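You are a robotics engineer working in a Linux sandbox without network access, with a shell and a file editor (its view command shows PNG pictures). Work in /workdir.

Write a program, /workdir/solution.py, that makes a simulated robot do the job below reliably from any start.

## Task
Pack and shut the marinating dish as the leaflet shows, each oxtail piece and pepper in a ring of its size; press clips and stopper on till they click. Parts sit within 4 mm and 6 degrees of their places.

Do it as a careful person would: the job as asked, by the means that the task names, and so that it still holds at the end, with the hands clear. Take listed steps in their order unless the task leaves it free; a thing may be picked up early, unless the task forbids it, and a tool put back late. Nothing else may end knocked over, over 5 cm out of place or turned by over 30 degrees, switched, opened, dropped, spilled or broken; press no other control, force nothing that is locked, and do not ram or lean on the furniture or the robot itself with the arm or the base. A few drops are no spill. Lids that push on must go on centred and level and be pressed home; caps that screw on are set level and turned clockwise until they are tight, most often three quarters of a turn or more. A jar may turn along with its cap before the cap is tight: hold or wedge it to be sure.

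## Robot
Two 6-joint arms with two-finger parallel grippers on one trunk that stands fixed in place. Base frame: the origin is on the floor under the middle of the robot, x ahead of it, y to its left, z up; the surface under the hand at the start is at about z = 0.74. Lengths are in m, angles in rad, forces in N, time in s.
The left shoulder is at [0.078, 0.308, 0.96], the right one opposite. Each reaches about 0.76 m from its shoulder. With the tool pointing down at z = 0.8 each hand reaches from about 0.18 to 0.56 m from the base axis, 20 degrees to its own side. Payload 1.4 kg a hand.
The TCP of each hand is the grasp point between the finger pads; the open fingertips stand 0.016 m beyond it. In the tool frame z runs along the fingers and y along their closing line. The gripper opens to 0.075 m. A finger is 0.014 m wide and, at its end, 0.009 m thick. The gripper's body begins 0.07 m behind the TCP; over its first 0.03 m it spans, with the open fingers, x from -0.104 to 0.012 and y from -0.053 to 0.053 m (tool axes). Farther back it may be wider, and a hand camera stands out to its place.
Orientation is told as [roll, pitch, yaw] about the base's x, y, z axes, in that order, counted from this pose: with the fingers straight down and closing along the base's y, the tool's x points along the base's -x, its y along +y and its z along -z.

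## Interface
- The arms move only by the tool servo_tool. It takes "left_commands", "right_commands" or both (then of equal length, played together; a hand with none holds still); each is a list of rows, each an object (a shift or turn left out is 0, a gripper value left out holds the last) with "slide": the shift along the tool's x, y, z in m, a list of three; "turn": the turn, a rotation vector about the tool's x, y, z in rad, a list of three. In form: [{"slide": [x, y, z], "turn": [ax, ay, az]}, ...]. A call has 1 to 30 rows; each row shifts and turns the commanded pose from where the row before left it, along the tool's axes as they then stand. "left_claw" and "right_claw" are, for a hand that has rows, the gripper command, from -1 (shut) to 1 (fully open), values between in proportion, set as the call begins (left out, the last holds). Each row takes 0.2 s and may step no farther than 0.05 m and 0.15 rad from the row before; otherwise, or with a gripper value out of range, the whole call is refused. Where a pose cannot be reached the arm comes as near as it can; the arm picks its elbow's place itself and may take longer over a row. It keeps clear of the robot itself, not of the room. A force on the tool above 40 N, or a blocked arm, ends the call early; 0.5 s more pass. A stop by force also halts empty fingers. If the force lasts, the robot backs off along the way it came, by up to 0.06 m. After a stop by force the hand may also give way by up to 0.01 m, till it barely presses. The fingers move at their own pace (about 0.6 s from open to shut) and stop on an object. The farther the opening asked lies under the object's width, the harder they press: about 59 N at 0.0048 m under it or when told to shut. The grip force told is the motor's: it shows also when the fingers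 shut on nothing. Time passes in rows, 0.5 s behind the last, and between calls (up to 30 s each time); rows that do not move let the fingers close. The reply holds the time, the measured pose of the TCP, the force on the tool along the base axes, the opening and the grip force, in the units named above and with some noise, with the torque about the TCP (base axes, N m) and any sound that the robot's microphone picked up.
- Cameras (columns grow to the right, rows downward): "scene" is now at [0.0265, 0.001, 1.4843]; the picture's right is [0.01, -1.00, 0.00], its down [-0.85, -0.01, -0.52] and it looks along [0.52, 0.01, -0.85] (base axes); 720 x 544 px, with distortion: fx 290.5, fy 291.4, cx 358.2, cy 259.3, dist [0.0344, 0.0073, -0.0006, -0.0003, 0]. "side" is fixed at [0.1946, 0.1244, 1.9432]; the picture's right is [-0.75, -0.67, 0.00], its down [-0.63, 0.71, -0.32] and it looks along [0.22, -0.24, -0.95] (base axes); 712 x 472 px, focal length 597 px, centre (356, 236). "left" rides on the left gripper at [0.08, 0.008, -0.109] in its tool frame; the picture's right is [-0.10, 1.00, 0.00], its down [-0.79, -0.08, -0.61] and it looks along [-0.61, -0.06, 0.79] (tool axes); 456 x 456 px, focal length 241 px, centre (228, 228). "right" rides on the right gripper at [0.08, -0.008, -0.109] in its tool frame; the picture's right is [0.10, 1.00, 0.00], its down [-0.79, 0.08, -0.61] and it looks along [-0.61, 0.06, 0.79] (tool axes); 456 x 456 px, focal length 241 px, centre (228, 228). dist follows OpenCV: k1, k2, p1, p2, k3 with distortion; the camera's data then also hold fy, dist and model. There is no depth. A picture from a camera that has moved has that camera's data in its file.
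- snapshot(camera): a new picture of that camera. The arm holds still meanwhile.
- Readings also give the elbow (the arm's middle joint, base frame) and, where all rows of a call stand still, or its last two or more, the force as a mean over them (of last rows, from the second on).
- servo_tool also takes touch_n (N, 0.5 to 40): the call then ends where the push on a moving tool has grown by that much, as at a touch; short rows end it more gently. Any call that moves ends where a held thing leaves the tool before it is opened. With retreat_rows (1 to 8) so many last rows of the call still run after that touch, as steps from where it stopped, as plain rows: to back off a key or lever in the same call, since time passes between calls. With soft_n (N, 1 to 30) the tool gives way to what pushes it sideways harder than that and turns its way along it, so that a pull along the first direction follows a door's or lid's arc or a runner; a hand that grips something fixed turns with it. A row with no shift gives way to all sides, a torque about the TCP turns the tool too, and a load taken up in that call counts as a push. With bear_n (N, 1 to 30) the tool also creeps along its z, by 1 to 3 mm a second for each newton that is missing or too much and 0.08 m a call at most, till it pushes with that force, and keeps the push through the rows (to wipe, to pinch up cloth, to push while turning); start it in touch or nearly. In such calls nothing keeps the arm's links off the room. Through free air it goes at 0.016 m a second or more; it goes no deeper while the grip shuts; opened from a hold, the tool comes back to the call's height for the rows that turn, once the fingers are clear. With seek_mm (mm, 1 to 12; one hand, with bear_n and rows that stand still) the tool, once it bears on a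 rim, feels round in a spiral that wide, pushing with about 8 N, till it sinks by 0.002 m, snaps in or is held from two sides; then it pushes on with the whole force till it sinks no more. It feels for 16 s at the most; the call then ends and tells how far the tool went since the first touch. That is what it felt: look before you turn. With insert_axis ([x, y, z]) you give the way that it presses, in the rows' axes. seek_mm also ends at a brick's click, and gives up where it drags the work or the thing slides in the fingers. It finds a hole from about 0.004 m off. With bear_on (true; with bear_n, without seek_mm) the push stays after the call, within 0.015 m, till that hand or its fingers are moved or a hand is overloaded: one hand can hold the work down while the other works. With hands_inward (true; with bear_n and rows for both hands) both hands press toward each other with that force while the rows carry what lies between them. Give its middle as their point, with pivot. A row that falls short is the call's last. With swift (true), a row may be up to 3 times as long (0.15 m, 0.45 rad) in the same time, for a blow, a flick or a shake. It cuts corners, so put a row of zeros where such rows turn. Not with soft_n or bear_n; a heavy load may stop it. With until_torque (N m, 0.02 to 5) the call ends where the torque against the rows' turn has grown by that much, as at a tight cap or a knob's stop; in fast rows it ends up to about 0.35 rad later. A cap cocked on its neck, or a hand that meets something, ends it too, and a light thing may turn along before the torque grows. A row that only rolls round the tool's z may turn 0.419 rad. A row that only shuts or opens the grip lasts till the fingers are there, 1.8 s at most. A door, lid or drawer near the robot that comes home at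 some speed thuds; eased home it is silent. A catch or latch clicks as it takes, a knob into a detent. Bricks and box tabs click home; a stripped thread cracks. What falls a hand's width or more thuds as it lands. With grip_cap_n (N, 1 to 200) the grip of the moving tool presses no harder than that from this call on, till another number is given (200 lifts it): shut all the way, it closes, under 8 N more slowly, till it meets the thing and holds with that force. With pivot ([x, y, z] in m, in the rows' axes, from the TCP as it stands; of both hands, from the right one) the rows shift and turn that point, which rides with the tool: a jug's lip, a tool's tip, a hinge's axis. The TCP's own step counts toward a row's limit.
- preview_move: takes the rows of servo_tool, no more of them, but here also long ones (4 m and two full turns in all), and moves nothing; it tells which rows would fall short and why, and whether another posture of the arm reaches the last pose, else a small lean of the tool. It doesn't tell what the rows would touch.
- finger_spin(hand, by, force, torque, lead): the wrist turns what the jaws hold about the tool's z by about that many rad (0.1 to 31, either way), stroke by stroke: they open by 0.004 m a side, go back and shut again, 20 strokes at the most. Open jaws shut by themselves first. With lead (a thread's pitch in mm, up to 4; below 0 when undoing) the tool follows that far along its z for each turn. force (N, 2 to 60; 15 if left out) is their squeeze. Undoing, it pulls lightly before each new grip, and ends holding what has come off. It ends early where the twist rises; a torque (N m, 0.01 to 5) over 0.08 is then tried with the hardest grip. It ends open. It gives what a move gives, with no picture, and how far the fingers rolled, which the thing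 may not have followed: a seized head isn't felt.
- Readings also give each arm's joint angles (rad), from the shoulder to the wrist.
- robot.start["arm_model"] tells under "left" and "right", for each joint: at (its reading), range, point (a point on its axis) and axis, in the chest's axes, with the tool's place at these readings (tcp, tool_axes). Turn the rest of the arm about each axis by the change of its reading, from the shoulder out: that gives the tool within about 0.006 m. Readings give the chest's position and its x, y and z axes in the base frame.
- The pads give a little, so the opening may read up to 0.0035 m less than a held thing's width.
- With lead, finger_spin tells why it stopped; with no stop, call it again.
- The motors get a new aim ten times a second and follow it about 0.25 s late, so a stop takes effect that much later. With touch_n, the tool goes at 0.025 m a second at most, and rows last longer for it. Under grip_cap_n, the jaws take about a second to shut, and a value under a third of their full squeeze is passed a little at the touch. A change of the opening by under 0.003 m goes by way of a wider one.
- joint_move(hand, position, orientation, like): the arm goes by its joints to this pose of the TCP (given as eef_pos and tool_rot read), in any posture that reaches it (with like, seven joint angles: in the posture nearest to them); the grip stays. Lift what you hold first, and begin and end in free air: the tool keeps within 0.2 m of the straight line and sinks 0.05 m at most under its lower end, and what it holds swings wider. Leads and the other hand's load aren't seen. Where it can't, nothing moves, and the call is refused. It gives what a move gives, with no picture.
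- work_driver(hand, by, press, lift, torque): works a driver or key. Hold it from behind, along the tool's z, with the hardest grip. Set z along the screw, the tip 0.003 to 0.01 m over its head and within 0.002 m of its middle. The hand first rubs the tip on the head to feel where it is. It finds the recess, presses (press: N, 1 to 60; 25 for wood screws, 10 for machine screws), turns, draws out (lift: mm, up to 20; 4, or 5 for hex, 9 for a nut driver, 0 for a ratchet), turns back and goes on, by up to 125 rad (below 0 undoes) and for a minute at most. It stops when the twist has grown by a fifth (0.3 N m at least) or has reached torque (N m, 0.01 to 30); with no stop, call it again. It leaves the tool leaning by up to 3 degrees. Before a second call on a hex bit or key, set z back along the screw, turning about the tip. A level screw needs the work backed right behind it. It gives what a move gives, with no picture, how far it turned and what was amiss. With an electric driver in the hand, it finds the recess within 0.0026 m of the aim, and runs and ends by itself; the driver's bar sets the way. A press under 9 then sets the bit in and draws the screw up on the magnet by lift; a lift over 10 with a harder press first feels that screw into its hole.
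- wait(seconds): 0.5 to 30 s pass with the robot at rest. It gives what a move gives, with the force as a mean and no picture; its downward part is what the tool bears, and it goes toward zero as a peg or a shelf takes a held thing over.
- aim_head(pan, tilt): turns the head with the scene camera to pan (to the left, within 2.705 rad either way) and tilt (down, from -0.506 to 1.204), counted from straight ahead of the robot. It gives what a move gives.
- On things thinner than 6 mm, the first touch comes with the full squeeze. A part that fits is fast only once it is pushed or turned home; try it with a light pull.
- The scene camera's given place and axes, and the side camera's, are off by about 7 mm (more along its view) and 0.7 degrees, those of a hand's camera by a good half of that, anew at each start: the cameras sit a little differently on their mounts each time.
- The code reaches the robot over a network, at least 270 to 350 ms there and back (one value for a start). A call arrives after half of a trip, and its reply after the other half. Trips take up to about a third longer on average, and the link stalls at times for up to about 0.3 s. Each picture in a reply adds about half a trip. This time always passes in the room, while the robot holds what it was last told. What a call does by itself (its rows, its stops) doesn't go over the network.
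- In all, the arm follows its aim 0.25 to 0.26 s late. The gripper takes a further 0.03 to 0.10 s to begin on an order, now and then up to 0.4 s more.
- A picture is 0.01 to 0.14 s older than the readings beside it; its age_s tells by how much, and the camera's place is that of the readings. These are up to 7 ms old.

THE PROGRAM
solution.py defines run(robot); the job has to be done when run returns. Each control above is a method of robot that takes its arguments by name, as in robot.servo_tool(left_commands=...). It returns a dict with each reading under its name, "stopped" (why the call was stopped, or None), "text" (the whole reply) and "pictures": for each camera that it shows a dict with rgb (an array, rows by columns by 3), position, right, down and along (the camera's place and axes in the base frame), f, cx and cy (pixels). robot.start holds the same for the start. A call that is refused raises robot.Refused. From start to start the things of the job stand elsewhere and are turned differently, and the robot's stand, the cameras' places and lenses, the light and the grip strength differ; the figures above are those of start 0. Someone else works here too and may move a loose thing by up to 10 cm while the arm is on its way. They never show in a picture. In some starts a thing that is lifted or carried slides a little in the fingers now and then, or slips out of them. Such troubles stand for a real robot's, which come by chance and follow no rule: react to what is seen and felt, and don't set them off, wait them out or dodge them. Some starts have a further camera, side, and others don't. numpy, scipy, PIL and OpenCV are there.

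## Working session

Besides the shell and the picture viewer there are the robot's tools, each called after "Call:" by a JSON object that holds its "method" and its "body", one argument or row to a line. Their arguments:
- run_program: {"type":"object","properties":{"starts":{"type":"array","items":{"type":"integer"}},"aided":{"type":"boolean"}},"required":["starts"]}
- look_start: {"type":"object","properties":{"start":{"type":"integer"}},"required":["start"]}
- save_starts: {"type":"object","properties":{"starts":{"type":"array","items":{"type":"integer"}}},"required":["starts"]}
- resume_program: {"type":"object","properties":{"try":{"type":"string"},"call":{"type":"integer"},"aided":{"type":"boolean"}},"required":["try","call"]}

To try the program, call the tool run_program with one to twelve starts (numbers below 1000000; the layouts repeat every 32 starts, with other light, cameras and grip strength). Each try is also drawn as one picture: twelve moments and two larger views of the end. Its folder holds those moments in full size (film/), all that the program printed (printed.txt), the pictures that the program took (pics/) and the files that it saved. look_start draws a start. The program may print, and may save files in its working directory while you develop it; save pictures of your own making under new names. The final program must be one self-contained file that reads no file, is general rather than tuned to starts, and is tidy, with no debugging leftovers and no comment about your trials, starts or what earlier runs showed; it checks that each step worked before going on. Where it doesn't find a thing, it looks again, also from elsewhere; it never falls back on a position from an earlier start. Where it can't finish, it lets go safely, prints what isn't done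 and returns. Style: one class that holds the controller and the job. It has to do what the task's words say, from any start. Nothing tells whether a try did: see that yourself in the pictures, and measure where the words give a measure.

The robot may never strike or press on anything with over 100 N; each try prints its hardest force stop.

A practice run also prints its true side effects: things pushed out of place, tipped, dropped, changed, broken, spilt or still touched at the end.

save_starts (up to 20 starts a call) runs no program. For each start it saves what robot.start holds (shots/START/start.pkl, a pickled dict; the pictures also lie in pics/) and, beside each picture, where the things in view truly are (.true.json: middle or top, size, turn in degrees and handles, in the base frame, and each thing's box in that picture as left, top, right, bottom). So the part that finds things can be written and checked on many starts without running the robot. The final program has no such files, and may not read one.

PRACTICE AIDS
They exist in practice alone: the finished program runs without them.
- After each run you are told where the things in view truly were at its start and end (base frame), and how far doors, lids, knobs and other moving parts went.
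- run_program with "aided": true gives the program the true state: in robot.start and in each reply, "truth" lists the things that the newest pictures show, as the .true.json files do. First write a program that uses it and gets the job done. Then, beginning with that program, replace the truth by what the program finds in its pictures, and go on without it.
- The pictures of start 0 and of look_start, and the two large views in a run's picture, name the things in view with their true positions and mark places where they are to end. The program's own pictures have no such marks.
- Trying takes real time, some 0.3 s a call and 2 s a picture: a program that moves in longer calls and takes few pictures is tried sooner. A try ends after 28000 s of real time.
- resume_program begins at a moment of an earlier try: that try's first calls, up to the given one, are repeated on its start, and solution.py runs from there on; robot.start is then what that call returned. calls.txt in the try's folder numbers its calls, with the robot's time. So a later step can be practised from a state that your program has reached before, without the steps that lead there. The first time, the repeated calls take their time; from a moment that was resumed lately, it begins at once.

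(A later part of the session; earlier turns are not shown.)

```bash
cd /workdir/dev; cat src/c_robot.py
```

```text
# ---------------------------------------------------------------- the controller and the job

@dataclass(eq=False)
class Thing:
    kind: Kind
    pose: np.ndarray
    size: float = 0.0               # of its patch, as long as a hand's camera has not told its kind
    seat: "Site" = None             # where it is in the dish, once it is there
    tries: int = 0                  # how often it was put there

    def blocks(self):
        return [Block(self.pose @ shift(x * MM, y * MM, (low + high) / 2 * MM),
                      np.array([half_x, half_y, (high - low) / 2]) * MM, corner * MM)
                for x, y, half_x, half_y, low, high, corner in self.kind.bulk]

    def hull(self):
        """Points round its bulk, in its own frame."""
        solids = [box(*bulk[:6]) if bulk[6] == 0 else lathe((bulk[2], bulk[4]), (bulk[2], bulk[5]), stretch=bulk[3] / bulk[2])[::2]
                  for bulk in self.kind.bulk]
        if self.kind in (RACK, LID):
            solids += [np.linspace(solids[0][a], solids[0][b], 9) for a, b in ((0, 2), (2, 6), (6, 4), (4, 0))]
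        return np.vstack(solids)


@dataclass(eq=False)
class Site:
    """A place to put a thing: on a host that it moves with, or on the table."""
    host: Thing
    offset: np.ndarray
    depth: float = 0.0              # how far the thing sinks in, from where it could first touch
    final: bool = False

    def pose(self):
        return self.host.pose @ self.offset if self.host else self.offset


@dataclass
class Carry:
    cost: float
    thing: Thing = None
    site: Site = None
    hand: str = None
    grip: Grip = None
    facing: float = 0.0             # the hand's turn on the thing
    tilt: float = 0.0               # its lean, fingers forward
    spin: float = 0.0               # the thing's turn on the site
    slide: np.ndarray = None        # where the dish is first dragged to, by this thing

    def grasp(self, shut=False):
        return self.grip.tool(self.facing, self.tilt, shut)


@dataclass
class Arm:
    aim: np.ndarray                 # the commanded pose
    mount: np.ndarray               # the camera in the tool's frame, as given
    swing: float                    # the last reading of the first joint
    slack: float = 0.0              # where in its play that joint lies, from -1 to 1
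    errors: np.ndarray = field(default_factory=lambda: USUAL_ERRORS.copy())
    calibrated: bool = False
    parked: bool = False
    holds: Thing = None
    in_hand: np.ndarray = None      # the held thing in the tool's frame
    held_gap: float = 0.0
    came_from: np.ndarray = None    # where the held thing stood


# An arm's errors: six joint offsets, a step of its base, a step of its camera, and the play of its first joint.
USUAL_ERRORS = np.r_[0, 0, 0, 0.02, np.zeros(14), 0.002]
ERROR_SPREAD = np.r_[0.012, 0.015, 0.015, 0.05, 0.04, 0.05, [0.012] * 3, 0.012, 0.015, 0.001, [0.006] * 3, [0.007] * 3, 0.001]
OPEN_TIPS = np.array([[6.8, -39, 13.5], [6.8, 39, 13.5]]) * MM
YAWS = np.arange(24) * 15 * DEG
TILTS = np.array([-30, -22, -15, -8, 0, 8, 16, 23, 30, 36, 42, 48, 54]) * DEG
SPINS = turn(2, YAWS)
EASY = 6.0          # a carry that costs more is weighed against two easier ones
PATIENCE = 14       # moves without progress before the job is given up
SLIDES = [(r * math.cos(a), r * math.sin(a), yaw * DEG) for r in (0.025, 0.042) for a in YAWS[::2] for yaw in (0, -10, 10)]
NUDGES = np.array([(0, 0), (0, 0), (1, 2), (-1, -2), (-1.5, 3.5), (1.5, -3.5)]) * MM     # tried in turn round a seat
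HOVER = 0.045
STICTION = 0.0015   # by how much the first joint trails its command


class Setback(Exception):
    """A move did not go as planned; the step starts over with a fresh look. Things named after the message are lost."""


def camera_of(picture):
    pose = shift(*picture["position"])
    u, _, v = np.linalg.svd(np.c_[picture["right"], picture["down"], picture["along"]])
    pose[:3, :3] = u @ v
    return pose


def adjoint(pose):
    """Turns a small step in the axes of pose into the same step in the axes that pose is given in."""
    axes, (x, y, z) = pose[:3, :3], pose[:3, 3]
    return np.block([[axes, np.array([[0, -z, y], [z, 0, -x], [-y, x, 0]]) @ axes], [np.zeros((3, 3)), axes]])


class DishPacker:
    def __init__(self, robot):
        self.robot = robot
        self.state = dict(robot.start)
        self.arms = {}
        for hand in SIDE:
            read = self.reading(hand)
            mount = np.linalg.solve(read, camera_of(robot.start["pictures"][hand]))
            self.arms[hand] = Arm(read, mount, inverse(hand, read)[0])
        self.things = []
        self.leaflets = []
        self.flanks = []
        self.heard = ""
        self.shunned = []               # (hand, pose) where a move went wrong
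        self.food_checked = False
        self.slid = np.eye(4)           # the dish's pose, counted from where it stood

    # ------------------------------------------------------------ where the hands truly are

    def call(self, name, **arguments):
        reply = getattr(self.robot, name)(**arguments)
        self.state.update(reply)
        self.heard += str(reply.get("heard", ""))
        for hand, arm in self.arms.items():
            swing = inverse(hand, self.reading(hand))[0]
            if abs(swing - arm.swing) > 0.0003:
                arm.slack, arm.swing = np.clip(arm.slack - (swing - arm.swing) / USUAL_ERRORS[18], -1, 1), swing
        return reply

    def reading(self, hand):
        roll, pitch, yaw = self.state[hand + "_tool_rot"]
        return upright(*self.state[hand + "_eef_pos"], yaw) @ turn(1, pitch) @ turn(0, roll) @ DOWN

    def gap(self, hand):
        return self.state[hand + "_finger_gap"]

    @staticmethod
    def base(hand, errors):
        return shift(*SHOULDER[hand]) @ step(errors[6:12]) @ shift(*-SHOULDER[hand])

    def true_tool(self, hand, q, slack, errors):
        return self.base(hand, errors) @ forward(hand, q + errors[:6] + np.eye(6)[0] * slack * errors[18])

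    def tool(self, hand):
        arm = self.arms[hand]
        return self.true_tool(hand, inverse(hand, self.reading(hand)), arm.slack, arm.errors)

    def joints(self, hand, poses):
        """The joint readings at which the tool truly has these poses."""
        arm = self.arms[hand]
        q = inverse(hand, np.linalg.inv(self.base(hand, arm.errors)) @ poses)
        return q - arm.errors[:6] - np.eye(6)[0] * arm.slack * arm.errors[18]

    def strain(self, hand, poses, spare=1.0):
        """A cost that grows toward the joints' limits and is infinite where the poses are out of reach."""
        q = self.joints(hand, poses)
        room = np.minimum(q - LOWEST, HIGHEST - q).min(-1) - 0.07 * spare
        bend = q[..., 2] + min(self.arms[hand].errors[2], 0) - CRANK - 0.05 - 0.2 * spare
        return np.where((room < 0) | (bend < 0), np.inf, np.exp(-np.abs(room) / 0.1) + np.exp(-np.abs(bend) / 0.2))

    def room(self, hand, poses, gap, without=(), load=None, enough=0.05):
        """How far the gripper at these poses, with the points of its load, keeps from everything else."""
        own = GRIPPER + GRIPPER_OPENS * gap
        points = spread_over(poses, own if load is None else np.vstack([own, load]))
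        blocks = self.leaflets + self.flanks + [b for thing in self.things if thing not in without for b in thing.blocks()]
        least = clearance(points, blocks, enough)
        near = poses[:, 0, 3] < 0.36
        if near.any():
            x, y, z = np.moveaxis(spread_over(forward(hand, self.joints(hand, poses[near]).T), own), -1, 0)
            post = np.hypot(x - SHOULDER[hand][0], y - SHOULDER[hand][1]) - 0.072
            trunk = np.minimum(post, np.maximum.reduce([x - 0.16, z - 0.855, np.abs(y) - 0.44])).min(1)
            least[near] = np.minimum(least[near], np.maximum(2 * trunk, trunk))
        return least

    # ------------------------------------------------------------ moving

    def drive(self, hand, aims, rest=1, gap=None, **options):
        """Command these poses, one a row, then rest; False if the move was cut short."""
        arm = self.arms[hand]
        twists = [between(a, b) for a, b in zip([arm.aim] + aims, aims)]
        rows = [{"slide": t[:3].tolist(), "turn": t[3:].tolist()} for t in twists] + [{}] * rest
        if gap is not None:
            options[hand + "_claw"] = float(np.clip(2 * gap / WIDEST - 1, -1, 1))
        for first in range(0, len(rows), 30):
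            reply = self.call("servo_tool", **{hand + "_commands": rows[first:first + 30]}, **options)
            if reply["stopped"] or "out of reach" in reply["text"] or "would meet" in reply["text"]:
                arm.aim = self.reading(hand)
                return False
        arm.aim = aims[-1] if aims else arm.aim
        return True

    def lag(self, hand):
        return inverse(hand, self.arms[hand].aim) - inverse(hand, self.reading(hand))

    def glide(self, hand, poses, pace=0.035, end_lag=None, **options):
        """Lead the tool through these poses, starting and ending gently; pace is the longest row."""
        arm = self.arms[hand]
        now = inverse(hand, self.reading(hand))
        path = np.vstack([now, self.joints(hand, np.array(poses))])
        lag = self.lag(hand)
        swing = path[-1, 0] - now[0]
        if abs(swing) > 0.0008 and end_lag is None:
            lag[0] = math.copysign(max(STICTION, lag[0] * np.sign(swing)), swing)
        change = 0 if end_lag is None else end_lag - lag
        marks = [forward(hand, q) for q in path]
        hops = np.array([between(a, b) for a, b in zip(marks, marks[1:])])
        rows = np.maximum(np.linalg.norm(hops[:, :3], axis=1) / pace, np.linalg.norm(hops[:, 3:], axis=1) / 0.125)
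        rows = np.r_[0, np.cumsum(rows + 1e-6)]
        count = math.ceil(rows[-1] + 1.5 * min(rows[-1], 1.5) + np.abs(change).sum() / 0.05)
        speed = np.minimum(np.minimum(np.arange(count), np.arange(count)[::-1]) * 0.35 + 0.3, 1)
        share = np.cumsum(speed) / speed.sum()
        aims = [np.array([np.interp(s * rows[-1], rows, column) for column in path.T]) + lag + change * s
                for s in share]
        arm.parked = False
        return self.drive(hand, [forward(hand, q) for q in aims], **options)

    def straight(self, hand, goal, pace=0.02, **options):
        start = self.tool(hand)
        twist = between(start, goal)
        count = int(np.linalg.norm(twist[:3]) / 0.01) + 1
        return self.glide(hand, [start @ step(twist * (k + 1) / count) for k in range(count)], pace, **options)

    def lower(self, hand, goal, heights, **options):
        """Sink slowly to these heights over the goal; each stage takes out the miss of the one before."""
        for height in heights:
            if not self.straight(hand, shift(z=height) @ goal, 0.007, **options):
                raise Setback("the " + hand + " hand met something on its way down")
        return self.height(hand, goal)

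    def height(self, hand, goal):
        return self.tool(hand)[2, 3] - goal[2, 3]

    def push(self, hand, goal, lag, force, sway=0.0):
        """Bear down on what the tool has met over the goal, while a sideways force goes once round; then let up."""
        q = self.joints(hand, shift(z=self.height(hand, goal)) @ goal)
        start, forces = inverse(hand, self.arms[hand].aim), [(0, 0, -force)]
        if sway:
            forces = [(sway * math.cos(a), sway * math.sin(a), -force) for a in np.arange(13) * 36 * DEG] + forces
        aims = q + lag + np.array(forces) @ give(hand, q).T
        aims = np.vstack([np.linspace(start, aims[0], 3 + int(np.abs(aims[0] - start).sum() / 0.07))[1:], aims[1:]])
        self.drive(hand, [forward(hand, aim) for aim in aims], 2)
        self.glide(hand, [self.tool(hand)], end_lag=lag)
        return self.height(hand, goal)

    def travel(self, hand, goal, gap=None):
        """Go to the goal through free air, in an arc about the shoulder that keeps a load level."""
        arm = self.arms[hand]

        def polar(pose):
            x, y, _ = pose[:3, 3] - SHOULDER[hand]
            yaw, pitch, roll = Rotation.from_matrix((pose @ DOWN)[:3, :3]).as_euler("ZYX")
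            return np.array([math.atan2(y, x), math.hypot(x, y), pose[2, 3], wrap(yaw - math.atan2(y, x)), pitch, roll])

        def poses_through(keys):
            keys = np.vstack([np.linspace(a, b, 2 + int(np.abs((b - a) * (25, 70, 70, 9, 9, 9)).max()))[1:]
                              for a, b in zip(keys, keys[1:])])
            poses = turn(2, keys[:, 0] + keys[:, 3]) @ turn(1, keys[:, 4]) @ turn(0, keys[:, 5]) @ DOWN
            poses[:, :2, 3] = SHOULDER[hand][:2] + keys[:, 1:2] * np.c_[np.cos(keys[:, 0]), np.sin(keys[:, 0])]
            poses[:, 2, 3] = keys[:, 2]
            return poses

        def raised(key, height, radius):
            top = np.r_[key[0], np.clip(key[1], 0.3, radius), max(key[2], height), key[3:]]
            return [key, key + (top - key) * (0, 0.15, 0.6, 0, 0, 0), top]

        first, last = polar(self.tool(hand)), polar(goal)
        load = apply(arm.in_hand, arm.holds.hull()) if arm.holds else None
        width = max(self.gap(hand), gap or 0)
        routes = [[first, last]] + [raised(first, height, radius) + raised(last, height, radius)[::-1]
                                    for radius in (0.7, 0.5, 0.44, 0.38, 0.32) for height in (0.86, 0.89, 0.93)]
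        ends = self.room(hand, np.array([self.tool(hand), goal]), width, [arm.holds], load)
        best, most = None, -np.inf
        for keys in routes:
            poses = poses_through(keys)
            if np.isfinite(self.strain(hand, poses[1:-1], 0.0)).all():
                away = [np.linalg.norm(poses[:, :3, 3] - end[:3, 3], axis=1) for end in (self.tool(hand), goal)]
                wanted = np.minimum(np.minimum(ends[0] + 0.15 * away[0], ends[1] + 0.15 * away[1]) - 0.003, 0.024)
                spare = (self.room(hand, poses, width, [arm.holds], load) - wanted).min()
                if spare > most:
                    best, most = poses, spare
                if spare > 0:
                    break
        if best is None or most < -0.012:
            raise Setback("no free way for the " + hand + " hand")
        if not self.glide(hand, best, 0.03 if arm.holds else 0.042, end_lag=0, gap=gap):
            raise Setback("the " + hand + " hand was stopped on its way")

    def park(self, hand):
        if not self.arms[hand].parked:
            self.travel(hand, upright(*SHOULDER[hand], -SIDE[hand] * 95 * DEG) @ shift(0.3) @ DOWN)
            self.arms[hand].parked = True

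    # ------------------------------------------------------------ looking with a hand

    def look(self, hand):
        arm = self.arms[hand]
        picture = self.call("snapshot", camera=hand)["pictures"][hand]
        view = View(picture, None)
        view.joints, view.slack = inverse(hand, camera_of(picture) @ np.linalg.inv(arm.mount)), arm.slack
        view.tool = self.true_tool(hand, view.joints, view.slack, arm.errors)
        view.camera = view.tool @ arm.mount @ step(arm.errors[12:18])
        for side in (1, -1):
            finger = apply(view.tool, (FINGER + (0, self.gap(hand) / 2, 0)) * (1, side, 1))
            view.hide(finger[:8])
            view.hide(finger[4:])
        view.hidden[285:] = 1
        return view

    def viewpoints(self, hand, points, margin=0.03):
        """Tool poses from which the camera sees these points, and a cost for each."""
        arm = self.arms[hand]
        middle = points.mean(0)
        mount = arm.mount @ step(arm.errors[12:18])
        x, y, _ = middle - SHOULDER[hand]
        yaw, tilt, roll, distance = (a.ravel() for a in np.meshgrid(
            np.arange(-105, 106, 15) * DEG, np.arange(-25, 36, 12) * DEG, np.array([-18, 0, 18]) * DEG,
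            [0.17, 0.21, 0.25, 0.30, 0.36]))
        poses = turn(2, math.atan2(y, x) + yaw) @ turn(1, -tilt) @ turn(0, roll) @ DOWN
        ray = mount[:3, :3] @ (0, -0.44, 0.9)
        poses[:, :3, 3] = middle - (poses[:, :3, :3] @ (mount[:3, 3] + ray * distance[:, None])[..., None])[..., 0]
        cameras = poses @ mount
        local = (points - cameras[:, None, :3, 3]) @ cameras[:, :3, :3]
        right, down = local[..., 0] / local[..., 2], local[..., 1] / local[..., 2]
        in_view = ((np.abs(right) < 0.88) & (down > -0.88) & (down < -0.17) & (local[..., 2] > 0)).mean(1)
        slant = np.arccos(np.clip((cameras[:, 2, 3] - middle[2]) / distance, -1, 1))
        cost = 4 * (1 - in_view) + (slant / (40 * DEG)) ** 2 + distance / 0.12 + self.strain(hand, poses)
        keep = np.argsort(cost)[:min(500, np.isfinite(cost).sum())]
        if len(keep):
            load = apply(arm.in_hand, arm.holds.hull()) if arm.holds else None
            keep = keep[self.room(hand, poses[keep], WIDEST, [arm.holds], load) > margin]
        if not len(keep):
            raise Setback("no place to look from")
        return poses[keep], cost[keep]

    def go_and_look(self, hand, points, unlike=(), margin=0.03, near=None):
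        """Take a picture of these points, from a posture unlike those of the given views and near the given pose."""
        poses, cost = self.viewpoints(hand, points, margin)
        q = self.joints(hand, poses)
        cost = cost + (0.3 if near is None else 1.0) * np.abs(q - self.joints(hand, self.tool(hand) if near is None else near)).max(1)
        for view in unlike:
            cost = cost + 4 * np.exp(-np.linalg.norm((q - view.joints) * (2, 1, 1, 1.5, 2, 1), axis=1) ** 2 / 1.2)
        self.travel(hand, poses[cost.argmin()], None if self.arms[hand].holds else WIDEST)
        return self.look(hand)

    # ------------------------------------------------------------ learning an arm's errors

    def learn(self, hand, landmark, sights, tips):
        """Solve for the arm's errors from its sights of the landmark and of the fingertips."""
        arm = self.arms[hand]

        def misses(x):
            mount = arm.mount @ step(x[12:18])
            out = [(x[:19] - USUAL_ERRORS) / ERROR_SPREAD, x[19:] / (0.002, 0.002, 0.0005, 0.001, 0.001, 0.01)]
            for q, slack, seen, whiten in sights:
                out.append(whiten @ between(self.true_tool(hand, q, slack, x) @ mount @ seen, landmark @ step(x[19:])))
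            if tips is not None:
                local = apply(np.linalg.inv(mount), OPEN_TIPS)
                out.append((local[:, :2] / local[:, 2:] - tips).ravel() / 0.003)
            return np.concatenate(out)

        x = least_squares(misses, np.r_[arm.errors, np.zeros(6)], x_scale=0.01, loss="soft_l1", f_scale=2.5,
                          ftol=1e-4, max_nfev=12).x
        arm.errors = x[:19]
        return landmark @ step(x[19:])

    def rack_from_head(self):
        view, rack = self.survey(), self.one(RACK)
        guess = search(RACK, view, rack.pose, 0.03, np.arange(-6, 7, 2) * DEG, 0.002)
        return fit(RACK, view, guess, [0.01, 0.01, 1e-4, 1e-4, 1e-4, 0.1], (3, 2, 2)).pose

    def calibrate(self, hand):
        """Look at the rack in several postures and at the fingertips, to learn where hand and camera truly are."""
        arm, before, rack = self.arms[hand], self.rack_from_head(), self.one(RACK)
        landmark, looks = rack.pose if rack.seat else before, self.guise(rack, alone=True)
        arm.errors, pose = USUAL_ERRORS.copy(), landmark
        views, sights, tips = [], [], None
        while len(sights) < 6:
            if len(views) - len(sights) >= 4:
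                raise Setback("the " + hand + " camera cannot make out the rack")
            view = self.go_and_look(hand, apply(pose, box(0, 0, 105, 65, PLATE, PLATE)), views, 0.03 if len(sights) > 1 else 0.045)
            views.append(view)
            guess = search(self.guise(rack), view, pose, 0.05, np.arange(-12, 13, 3) * DEG, 0.005)
            spread = [0.02, 0.02, 0.02, 0.07, 0.07, 0.1]
            guess = fit(self.guise(rack), view, guess, spread, (12, 10, 8, 5, 3)).pose
            sight = fit(looks, view, guess, spread, (5, 3, 2, 2))
            if sight.holes < 8 or sight.support < 0.45:
                continue
            seen = np.linalg.solve(view.camera, sight.pose)
            wobble = adjoint(np.linalg.inv(seen)) * np.repeat([0.4 * MM, 0.12 * DEG], 3)
            spread = np.linalg.inv(sight.weight + np.eye(6)) + wobble @ wobble.T
            sights.append((view.joints, view.slack, seen, np.linalg.cholesky(np.linalg.inv(spread)).T))
            if len(sights) >= 5 and (pixels := fingertips([v.rgb for v in views])) is not None:
                tips = (pixels - view.centre) / view.focal
            pose = self.learn(hand, landmark, sights, tips)
        moved = between(before, self.rack_from_head())
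        if np.linalg.norm(moved[:2]) > 0.004 or abs(moved[5]) > 2 * DEG:
            arm.errors = USUAL_ERRORS.copy()
            raise Setback("the rack was moved while the " + hand + " hand looked at it")
        arm.calibrated = True
```

```bash
cd /workdir/dev; cat src/d_survey.py
```

```text
    # ------------------------------------------------------------ knowing where things are

    def all(self, *kinds):
        return [thing for thing in self.things if thing.kind in kinds]

    def loose(self, *kinds):
        return [thing for thing in self.all(*kinds) if not thing.seat]

    def one(self, kind):
        if not self.all(kind):
            raise Setback("the " + kind.name + " is not to be seen")
        return self.all(kind)[0]

    def update(self, thing, pose):
        """Note a thing's new pose; the dish and all that is in or on it move as one."""
        level = upright(pose[0, 3], pose[1, 3], thing.pose[2, 3], heading(pose))
        if thing.seat or thing.kind is DISH:
            change = level @ np.linalg.inv(upright(*thing.pose[:3, 3], heading(thing.pose)))
            for other in self.things:
                if other.seat or other.kind is DISH:
                    other.pose = change @ other.pose
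        else:
            thing.pose = level

    def grounds(self, kind):
        """What a thing of this kind may stand on, highest first: (pose, half length, half width)."""
        out = [(lid.pose @ shift(z=LID_TOP * MM), 0.125, 0.082) for lid in self.all(LID) if kind not in (LID, RACK, TRAY)]
        for dish in self.all(DISH):
            if kind in (LID, RACK):
                out.append((dish.pose @ shift(z=(RIM - 4) * MM), 0.125, 0.082))
            elif kind is not TRAY:
                out.append((dish.pose @ shift(z=(FLOOR + PLATE) * MM), 0.121, 0.078))
        return out + [(tray.pose @ shift(z=0.004), 0.115, 0.072) for tray in self.all(TRAY) if kind is not TRAY]

    def spot(self, view, kinds):
        """The things of these kinds that the picture shows, best first; those that are known stay as they are."""
        kind, height = kinds[-1], kinds[-1].patch[1] * MM
        dish = self.all(DISH)
        found = []
        for unlike, size, pose in patches(kind, view, TABLE):
            if kinds == OXTAIL:
                unlike = min(unlike, max(0.3, unlike - 0.35))
            pixel = view.pixels(pose[:3, 3] + (0, 0, height))
            if unlike > 0.6 or not -0.8 < pose[1, 3] < 0.58:
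                continue
            same = [thing for thing in self.all(*kinds)
                    if np.linalg.norm((view.on_level(pixel, thing.pose[2, 3] + height) - thing.pose[:3, 3])[:2]) < 0.024]
            for ground, half_x, half_y in self.grounds(kind):
                point = view.on_level(pixel, ground[2, 3] + height) - (0, 0, height)
                if (np.abs(apply(np.linalg.inv(ground), point)[:2]) < (half_x, half_y)).all():
                    pose = upright(*point, heading(pose))
                    break
            far = max(0.0, apart(pose, dish[0].pose) - 0.45) if dish else 0.0
            found.append((0.0, same[0]) if same else (unlike + 3 * far, Thing(kind, pose, size)))
        return [thing for _, thing in sorted(found, key=lambda entry: entry[0]) if not thing.seat]

    def restock(self, view, kinds, everywhere=True):
        """Bring the list of loose things of these kinds up to date; the head's picture shows nearly all of the table."""
        wanted = sum(COUNT[kind] for kind in kinds) - len(self.all(*kinds)) + len(self.loose(*kinds))
        if wanted:
            old, seen = self.loose(*kinds), self.spot(view, kinds)
            kept = list(dict.fromkeys(seen + old if everywhere else old + seen))[:wanted]
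            self.things = [thing for thing in self.things if thing not in old] + kept
            for thing in kept:
                if thing not in old and thing.kind in (LID, TRAY):
                    turns = np.arange(0, 180, 3) if thing.kind is LID else np.arange(-9, 10, 3)
                    guess = search(thing.kind, view, thing.pose, 0.009, turns * DEG, 0.003)
                    thing.pose = fit(thing.kind, view, guess, [0.01, 0.01, 1e-4, 1e-4, 1e-4, 0.1], (3, 2)).pose
            self.rank_oxtail()

    def rank_oxtail(self):
        """Of the pieces whose size no hand has seen from close by, the smallest are taken for the small ones."""
        small = COUNT[SMALL] - sum(not thing.size for thing in self.all(SMALL))
        for rank, thing in enumerate(sorted((t for t in self.all(*OXTAIL) if t.size), key=lambda t: t.size)):
            thing.kind = SMALL if rank < small else LARGE

    def find_dish(self, view):
        clear = view.hidden.copy()
        for thing in self.loose(LID, TRAY):
            if thing.pose[2, 3] < TABLE + 0.03:
                view.hide(apply(thing.pose, thing.hull()))
        known = self.all(DISH)
        if known:
            guess = search(DISH, view, known[0].pose, 0.16, np.arange(-40, 41, 5) * DEG, 0.008)
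        else:
            guess = search(DISH, view, upright(0.42, -0.1, TABLE), 0.32, np.arange(0, 180, 7.5) * DEG, 0.012)
        guess = search(DISH, view, guess, 0.012, np.arange(-6, 7, 2) * DEG, 0.002)
        sight = fit(DISH, view, guess, [0.01, 0.01, 1e-4, 1e-4, 1e-4, 0.1], (3, 2))
        view.hidden = clear
        if sight.support < 0.5:
            return
        if not known:
            self.things.append(Thing(DISH, sight.pose))
        elif apart(sight.pose, known[0].pose) > 0.014 or abs(wrap(heading(sight.pose) - heading(known[0].pose))) > 4 * DEG:
            self.update(known[0], sight.pose)

    def hide_leaflets(self, view):
        for block in self.leaflets:
            face = apply(block.pose, [(-0.05, y, z) for y in (-0.215, 0.215) for z in (-0.15, 0.15)])
            if view.local(face)[:, 2].min() > 0.02:
                view.hide(face)

    def survey(self):
        """Park both arms and see with the head's camera where everything is."""
        for hand in SIDE:
            self.park(hand)
        picture = self.call("snapshot", camera="scene")["pictures"]["scene"]
        view = View(picture, camera_of(picture))
        self.leaflets = self.leaflets or [Block(shift(*foot) @ turn(1, 31 * DEG) @ shift(0.05, 0, 0.15), np.array([0.05, 0.21, 0.15]))
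                                          for foot in leaflet_feet(view)]
        self.hide_leaflets(view)
        first = not self.all(DISH)
        if not first:
            self.find_dish(view)
        for kind in (TRAY, RACK, LID):
            self.restock(view, (kind,))
        if first:
            self.find_dish(view)
        for kinds in ((PEPPER,), OXTAIL, (CLIP,), (STOPPER,)):
            self.restock(view, kinds)
        if self.things:
            span = np.vstack([apply(thing.pose, thing.hull()) for thing in self.things])[:, 1]
            self.flanks = [Block(shift(0.6, y, TABLE), np.array([0.42, 0.3, 0.11]))
                           for y in (max(span.max(), 0.3) + 0.42, min(span.min(), -0.5) - 0.42)]
        return view

    def scan(self, kinds):
        """Go over the table with the hands' cameras till all things of these kinds are found."""
        def missing():
            return len(self.all(*kinds)) < sum(COUNT[kind] for kind in kinds)

        if missing():
            self.survey()
        for x, y in ((x, y) for x in (0.19, 0.4, 0.6) for y in (-0.28, -0.08, -0.48, 0.12, 0.32)):
            hand = "right" if y < 0 else "left"
            if missing() and self.arms[hand].calibrated:
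                self.park(OTHER[hand])
                try:
                    view = self.go_and_look(hand, box(x / MM, y / MM, 60, 110, TABLE / MM, TABLE / MM))
                except Setback:
                    continue
                self.hide_leaflets(view)
                self.restock(view, kinds, everywhere=False)

    def in_dish(self, pose):
        return any((np.abs(between(dish.pose, pose)[:2]) < (0.125, 0.082)).all() for dish in self.all(DISH))

    def guise(self, thing, alone=False):
        """How the thing looks now: behind glass the rack is known by its rings, and parts that are joined are seen as one."""
        parts = [(thing, thing.kind.layers)]
        for rack in self.all(RACK):
            if rack.seat and thing.kind in (RACK, DISH) and not alone:
                parts = [(rack, [RING_WALLS]), (self.one(DISH), DISH.layers)]
            elif thing is rack and self.in_dish(rack.pose) and rack.pose[2, 3] < TABLE + 0.04:
                parts = [(rack, [RING_WALLS])]
        if thing.kind is LID and thing.seat:
            parts += [(part, part.kind.layers) for part in self.all(DISH) + self.all(CLIP) if part.seat or part.kind is DISH]
        layers, holes = {}, None
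        for part, shown in parts:
            place = np.linalg.solve(thing.pose, part.pose)
            for colour, least, solids in shown:
                layers.setdefault((colour, least if colour != "glass" else 0.05), []).extend(apply(place, s) for s in solids)
            holes = holes if part.kind.holes is None else apply(place, part.kind.holes)
        return replace(thing.kind, layers=[(*key, solids) for key, solids in layers.items()], holes=holes)

    def unobstructed(self, view, thing):
        """The picture without the pixels where other things are in front of this one."""
        view = copy.copy(view)
        view.hidden = view.hidden.copy()
        for other in self.things:
            held = any(arm.holds is other for arm in self.arms.values())
            upon = thing.kind in (RACK, DISH) and other.seat and other.kind in FOOD
            if other is not thing and other.kind is not LID and (held or upon):
                view.hide(apply(other.pose, other.hull()))
        return view

    def locate(self, view, thing, span=0.024, free=False):
        """The thing's pose in a hand's picture, or None if it is not within about that span of where it should be."""
        kind, looks, view = thing.kind, self.guise(thing), self.unobstructed(view, thing)
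        if kind in FLAT:
            spread = [0.01, 0.01, 0.012, 0.1, 0.1, 0.1] if free else [0.01, 0.01, 0.002, 0.01, 0.01, span * 4]
        else:
            spread = [0.01, 0.01, 0.001, 0.005, 0.005, 0.3 if kind.swing else 1e-4]
        yaws = np.linspace(-1, 1, 7 if kind.swing else 1) * kind.swing * (min(span / 0.024, 1) if kind in FLAT else 1)
        guesses = [search(looks, view, thing.pose, span, YAWS if kind in OXTAIL else yaws, min(0.003, span / 3))]
        if kind in OXTAIL:
            guesses = [search(looks, view, guesses[0] @ turn(2, yaw), 0.008, yaws[1::2], 0.002) for yaw in YAWS[::2]]
        reaches = (3, 2, 2) if span < 0.005 else (6, 5, 3, 2, 2) if kind in FLAT else (5, 3, 2)
        sights = [fit(looks, view, guess, spread, reaches) for guess in guesses]
        sight = max(sights, key=lambda s: s.contrast + 0.02 * (not thing.size) * math.cos(heading(s.pose) - heading(thing.pose)))
        blur = np.sqrt(np.diag(np.linalg.inv(sight.weight + np.diag(np.power(spread, -2.0))))[:2]).max()
        least_seen, most_blur = (0.08, 0.003) if kind in FLAT else (0.5, 0.002)
        return sight.pose if sight.support > 0.45 and sight.seen > least_seen and blur < most_blur else None

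    def look_closely(self, view, thing, span=0.024):
        """Bring a loose thing's pose up to date from a hand's picture, and tell the size of oxtail by its curry."""
        for _, size, pose in patches(LARGE, view, thing.pose[2, 3]) if thing.size and thing.kind in OXTAIL else ():
            whole = view.shows(view.pixels(apply(pose, lathe((size / 2 / MM + 5, 32))))).all()
            if thing.size and whole and size > 0.025 and apart(pose, thing.pose) < 0.028:
                thing.kind, thing.pose, thing.size = LARGE if size > 0.041 else SMALL, pose, 0.0
                self.rank_oxtail()
        pose = self.locate(view, thing, span)
        if pose is not None:
            self.update(thing, pose)
        return pose
```

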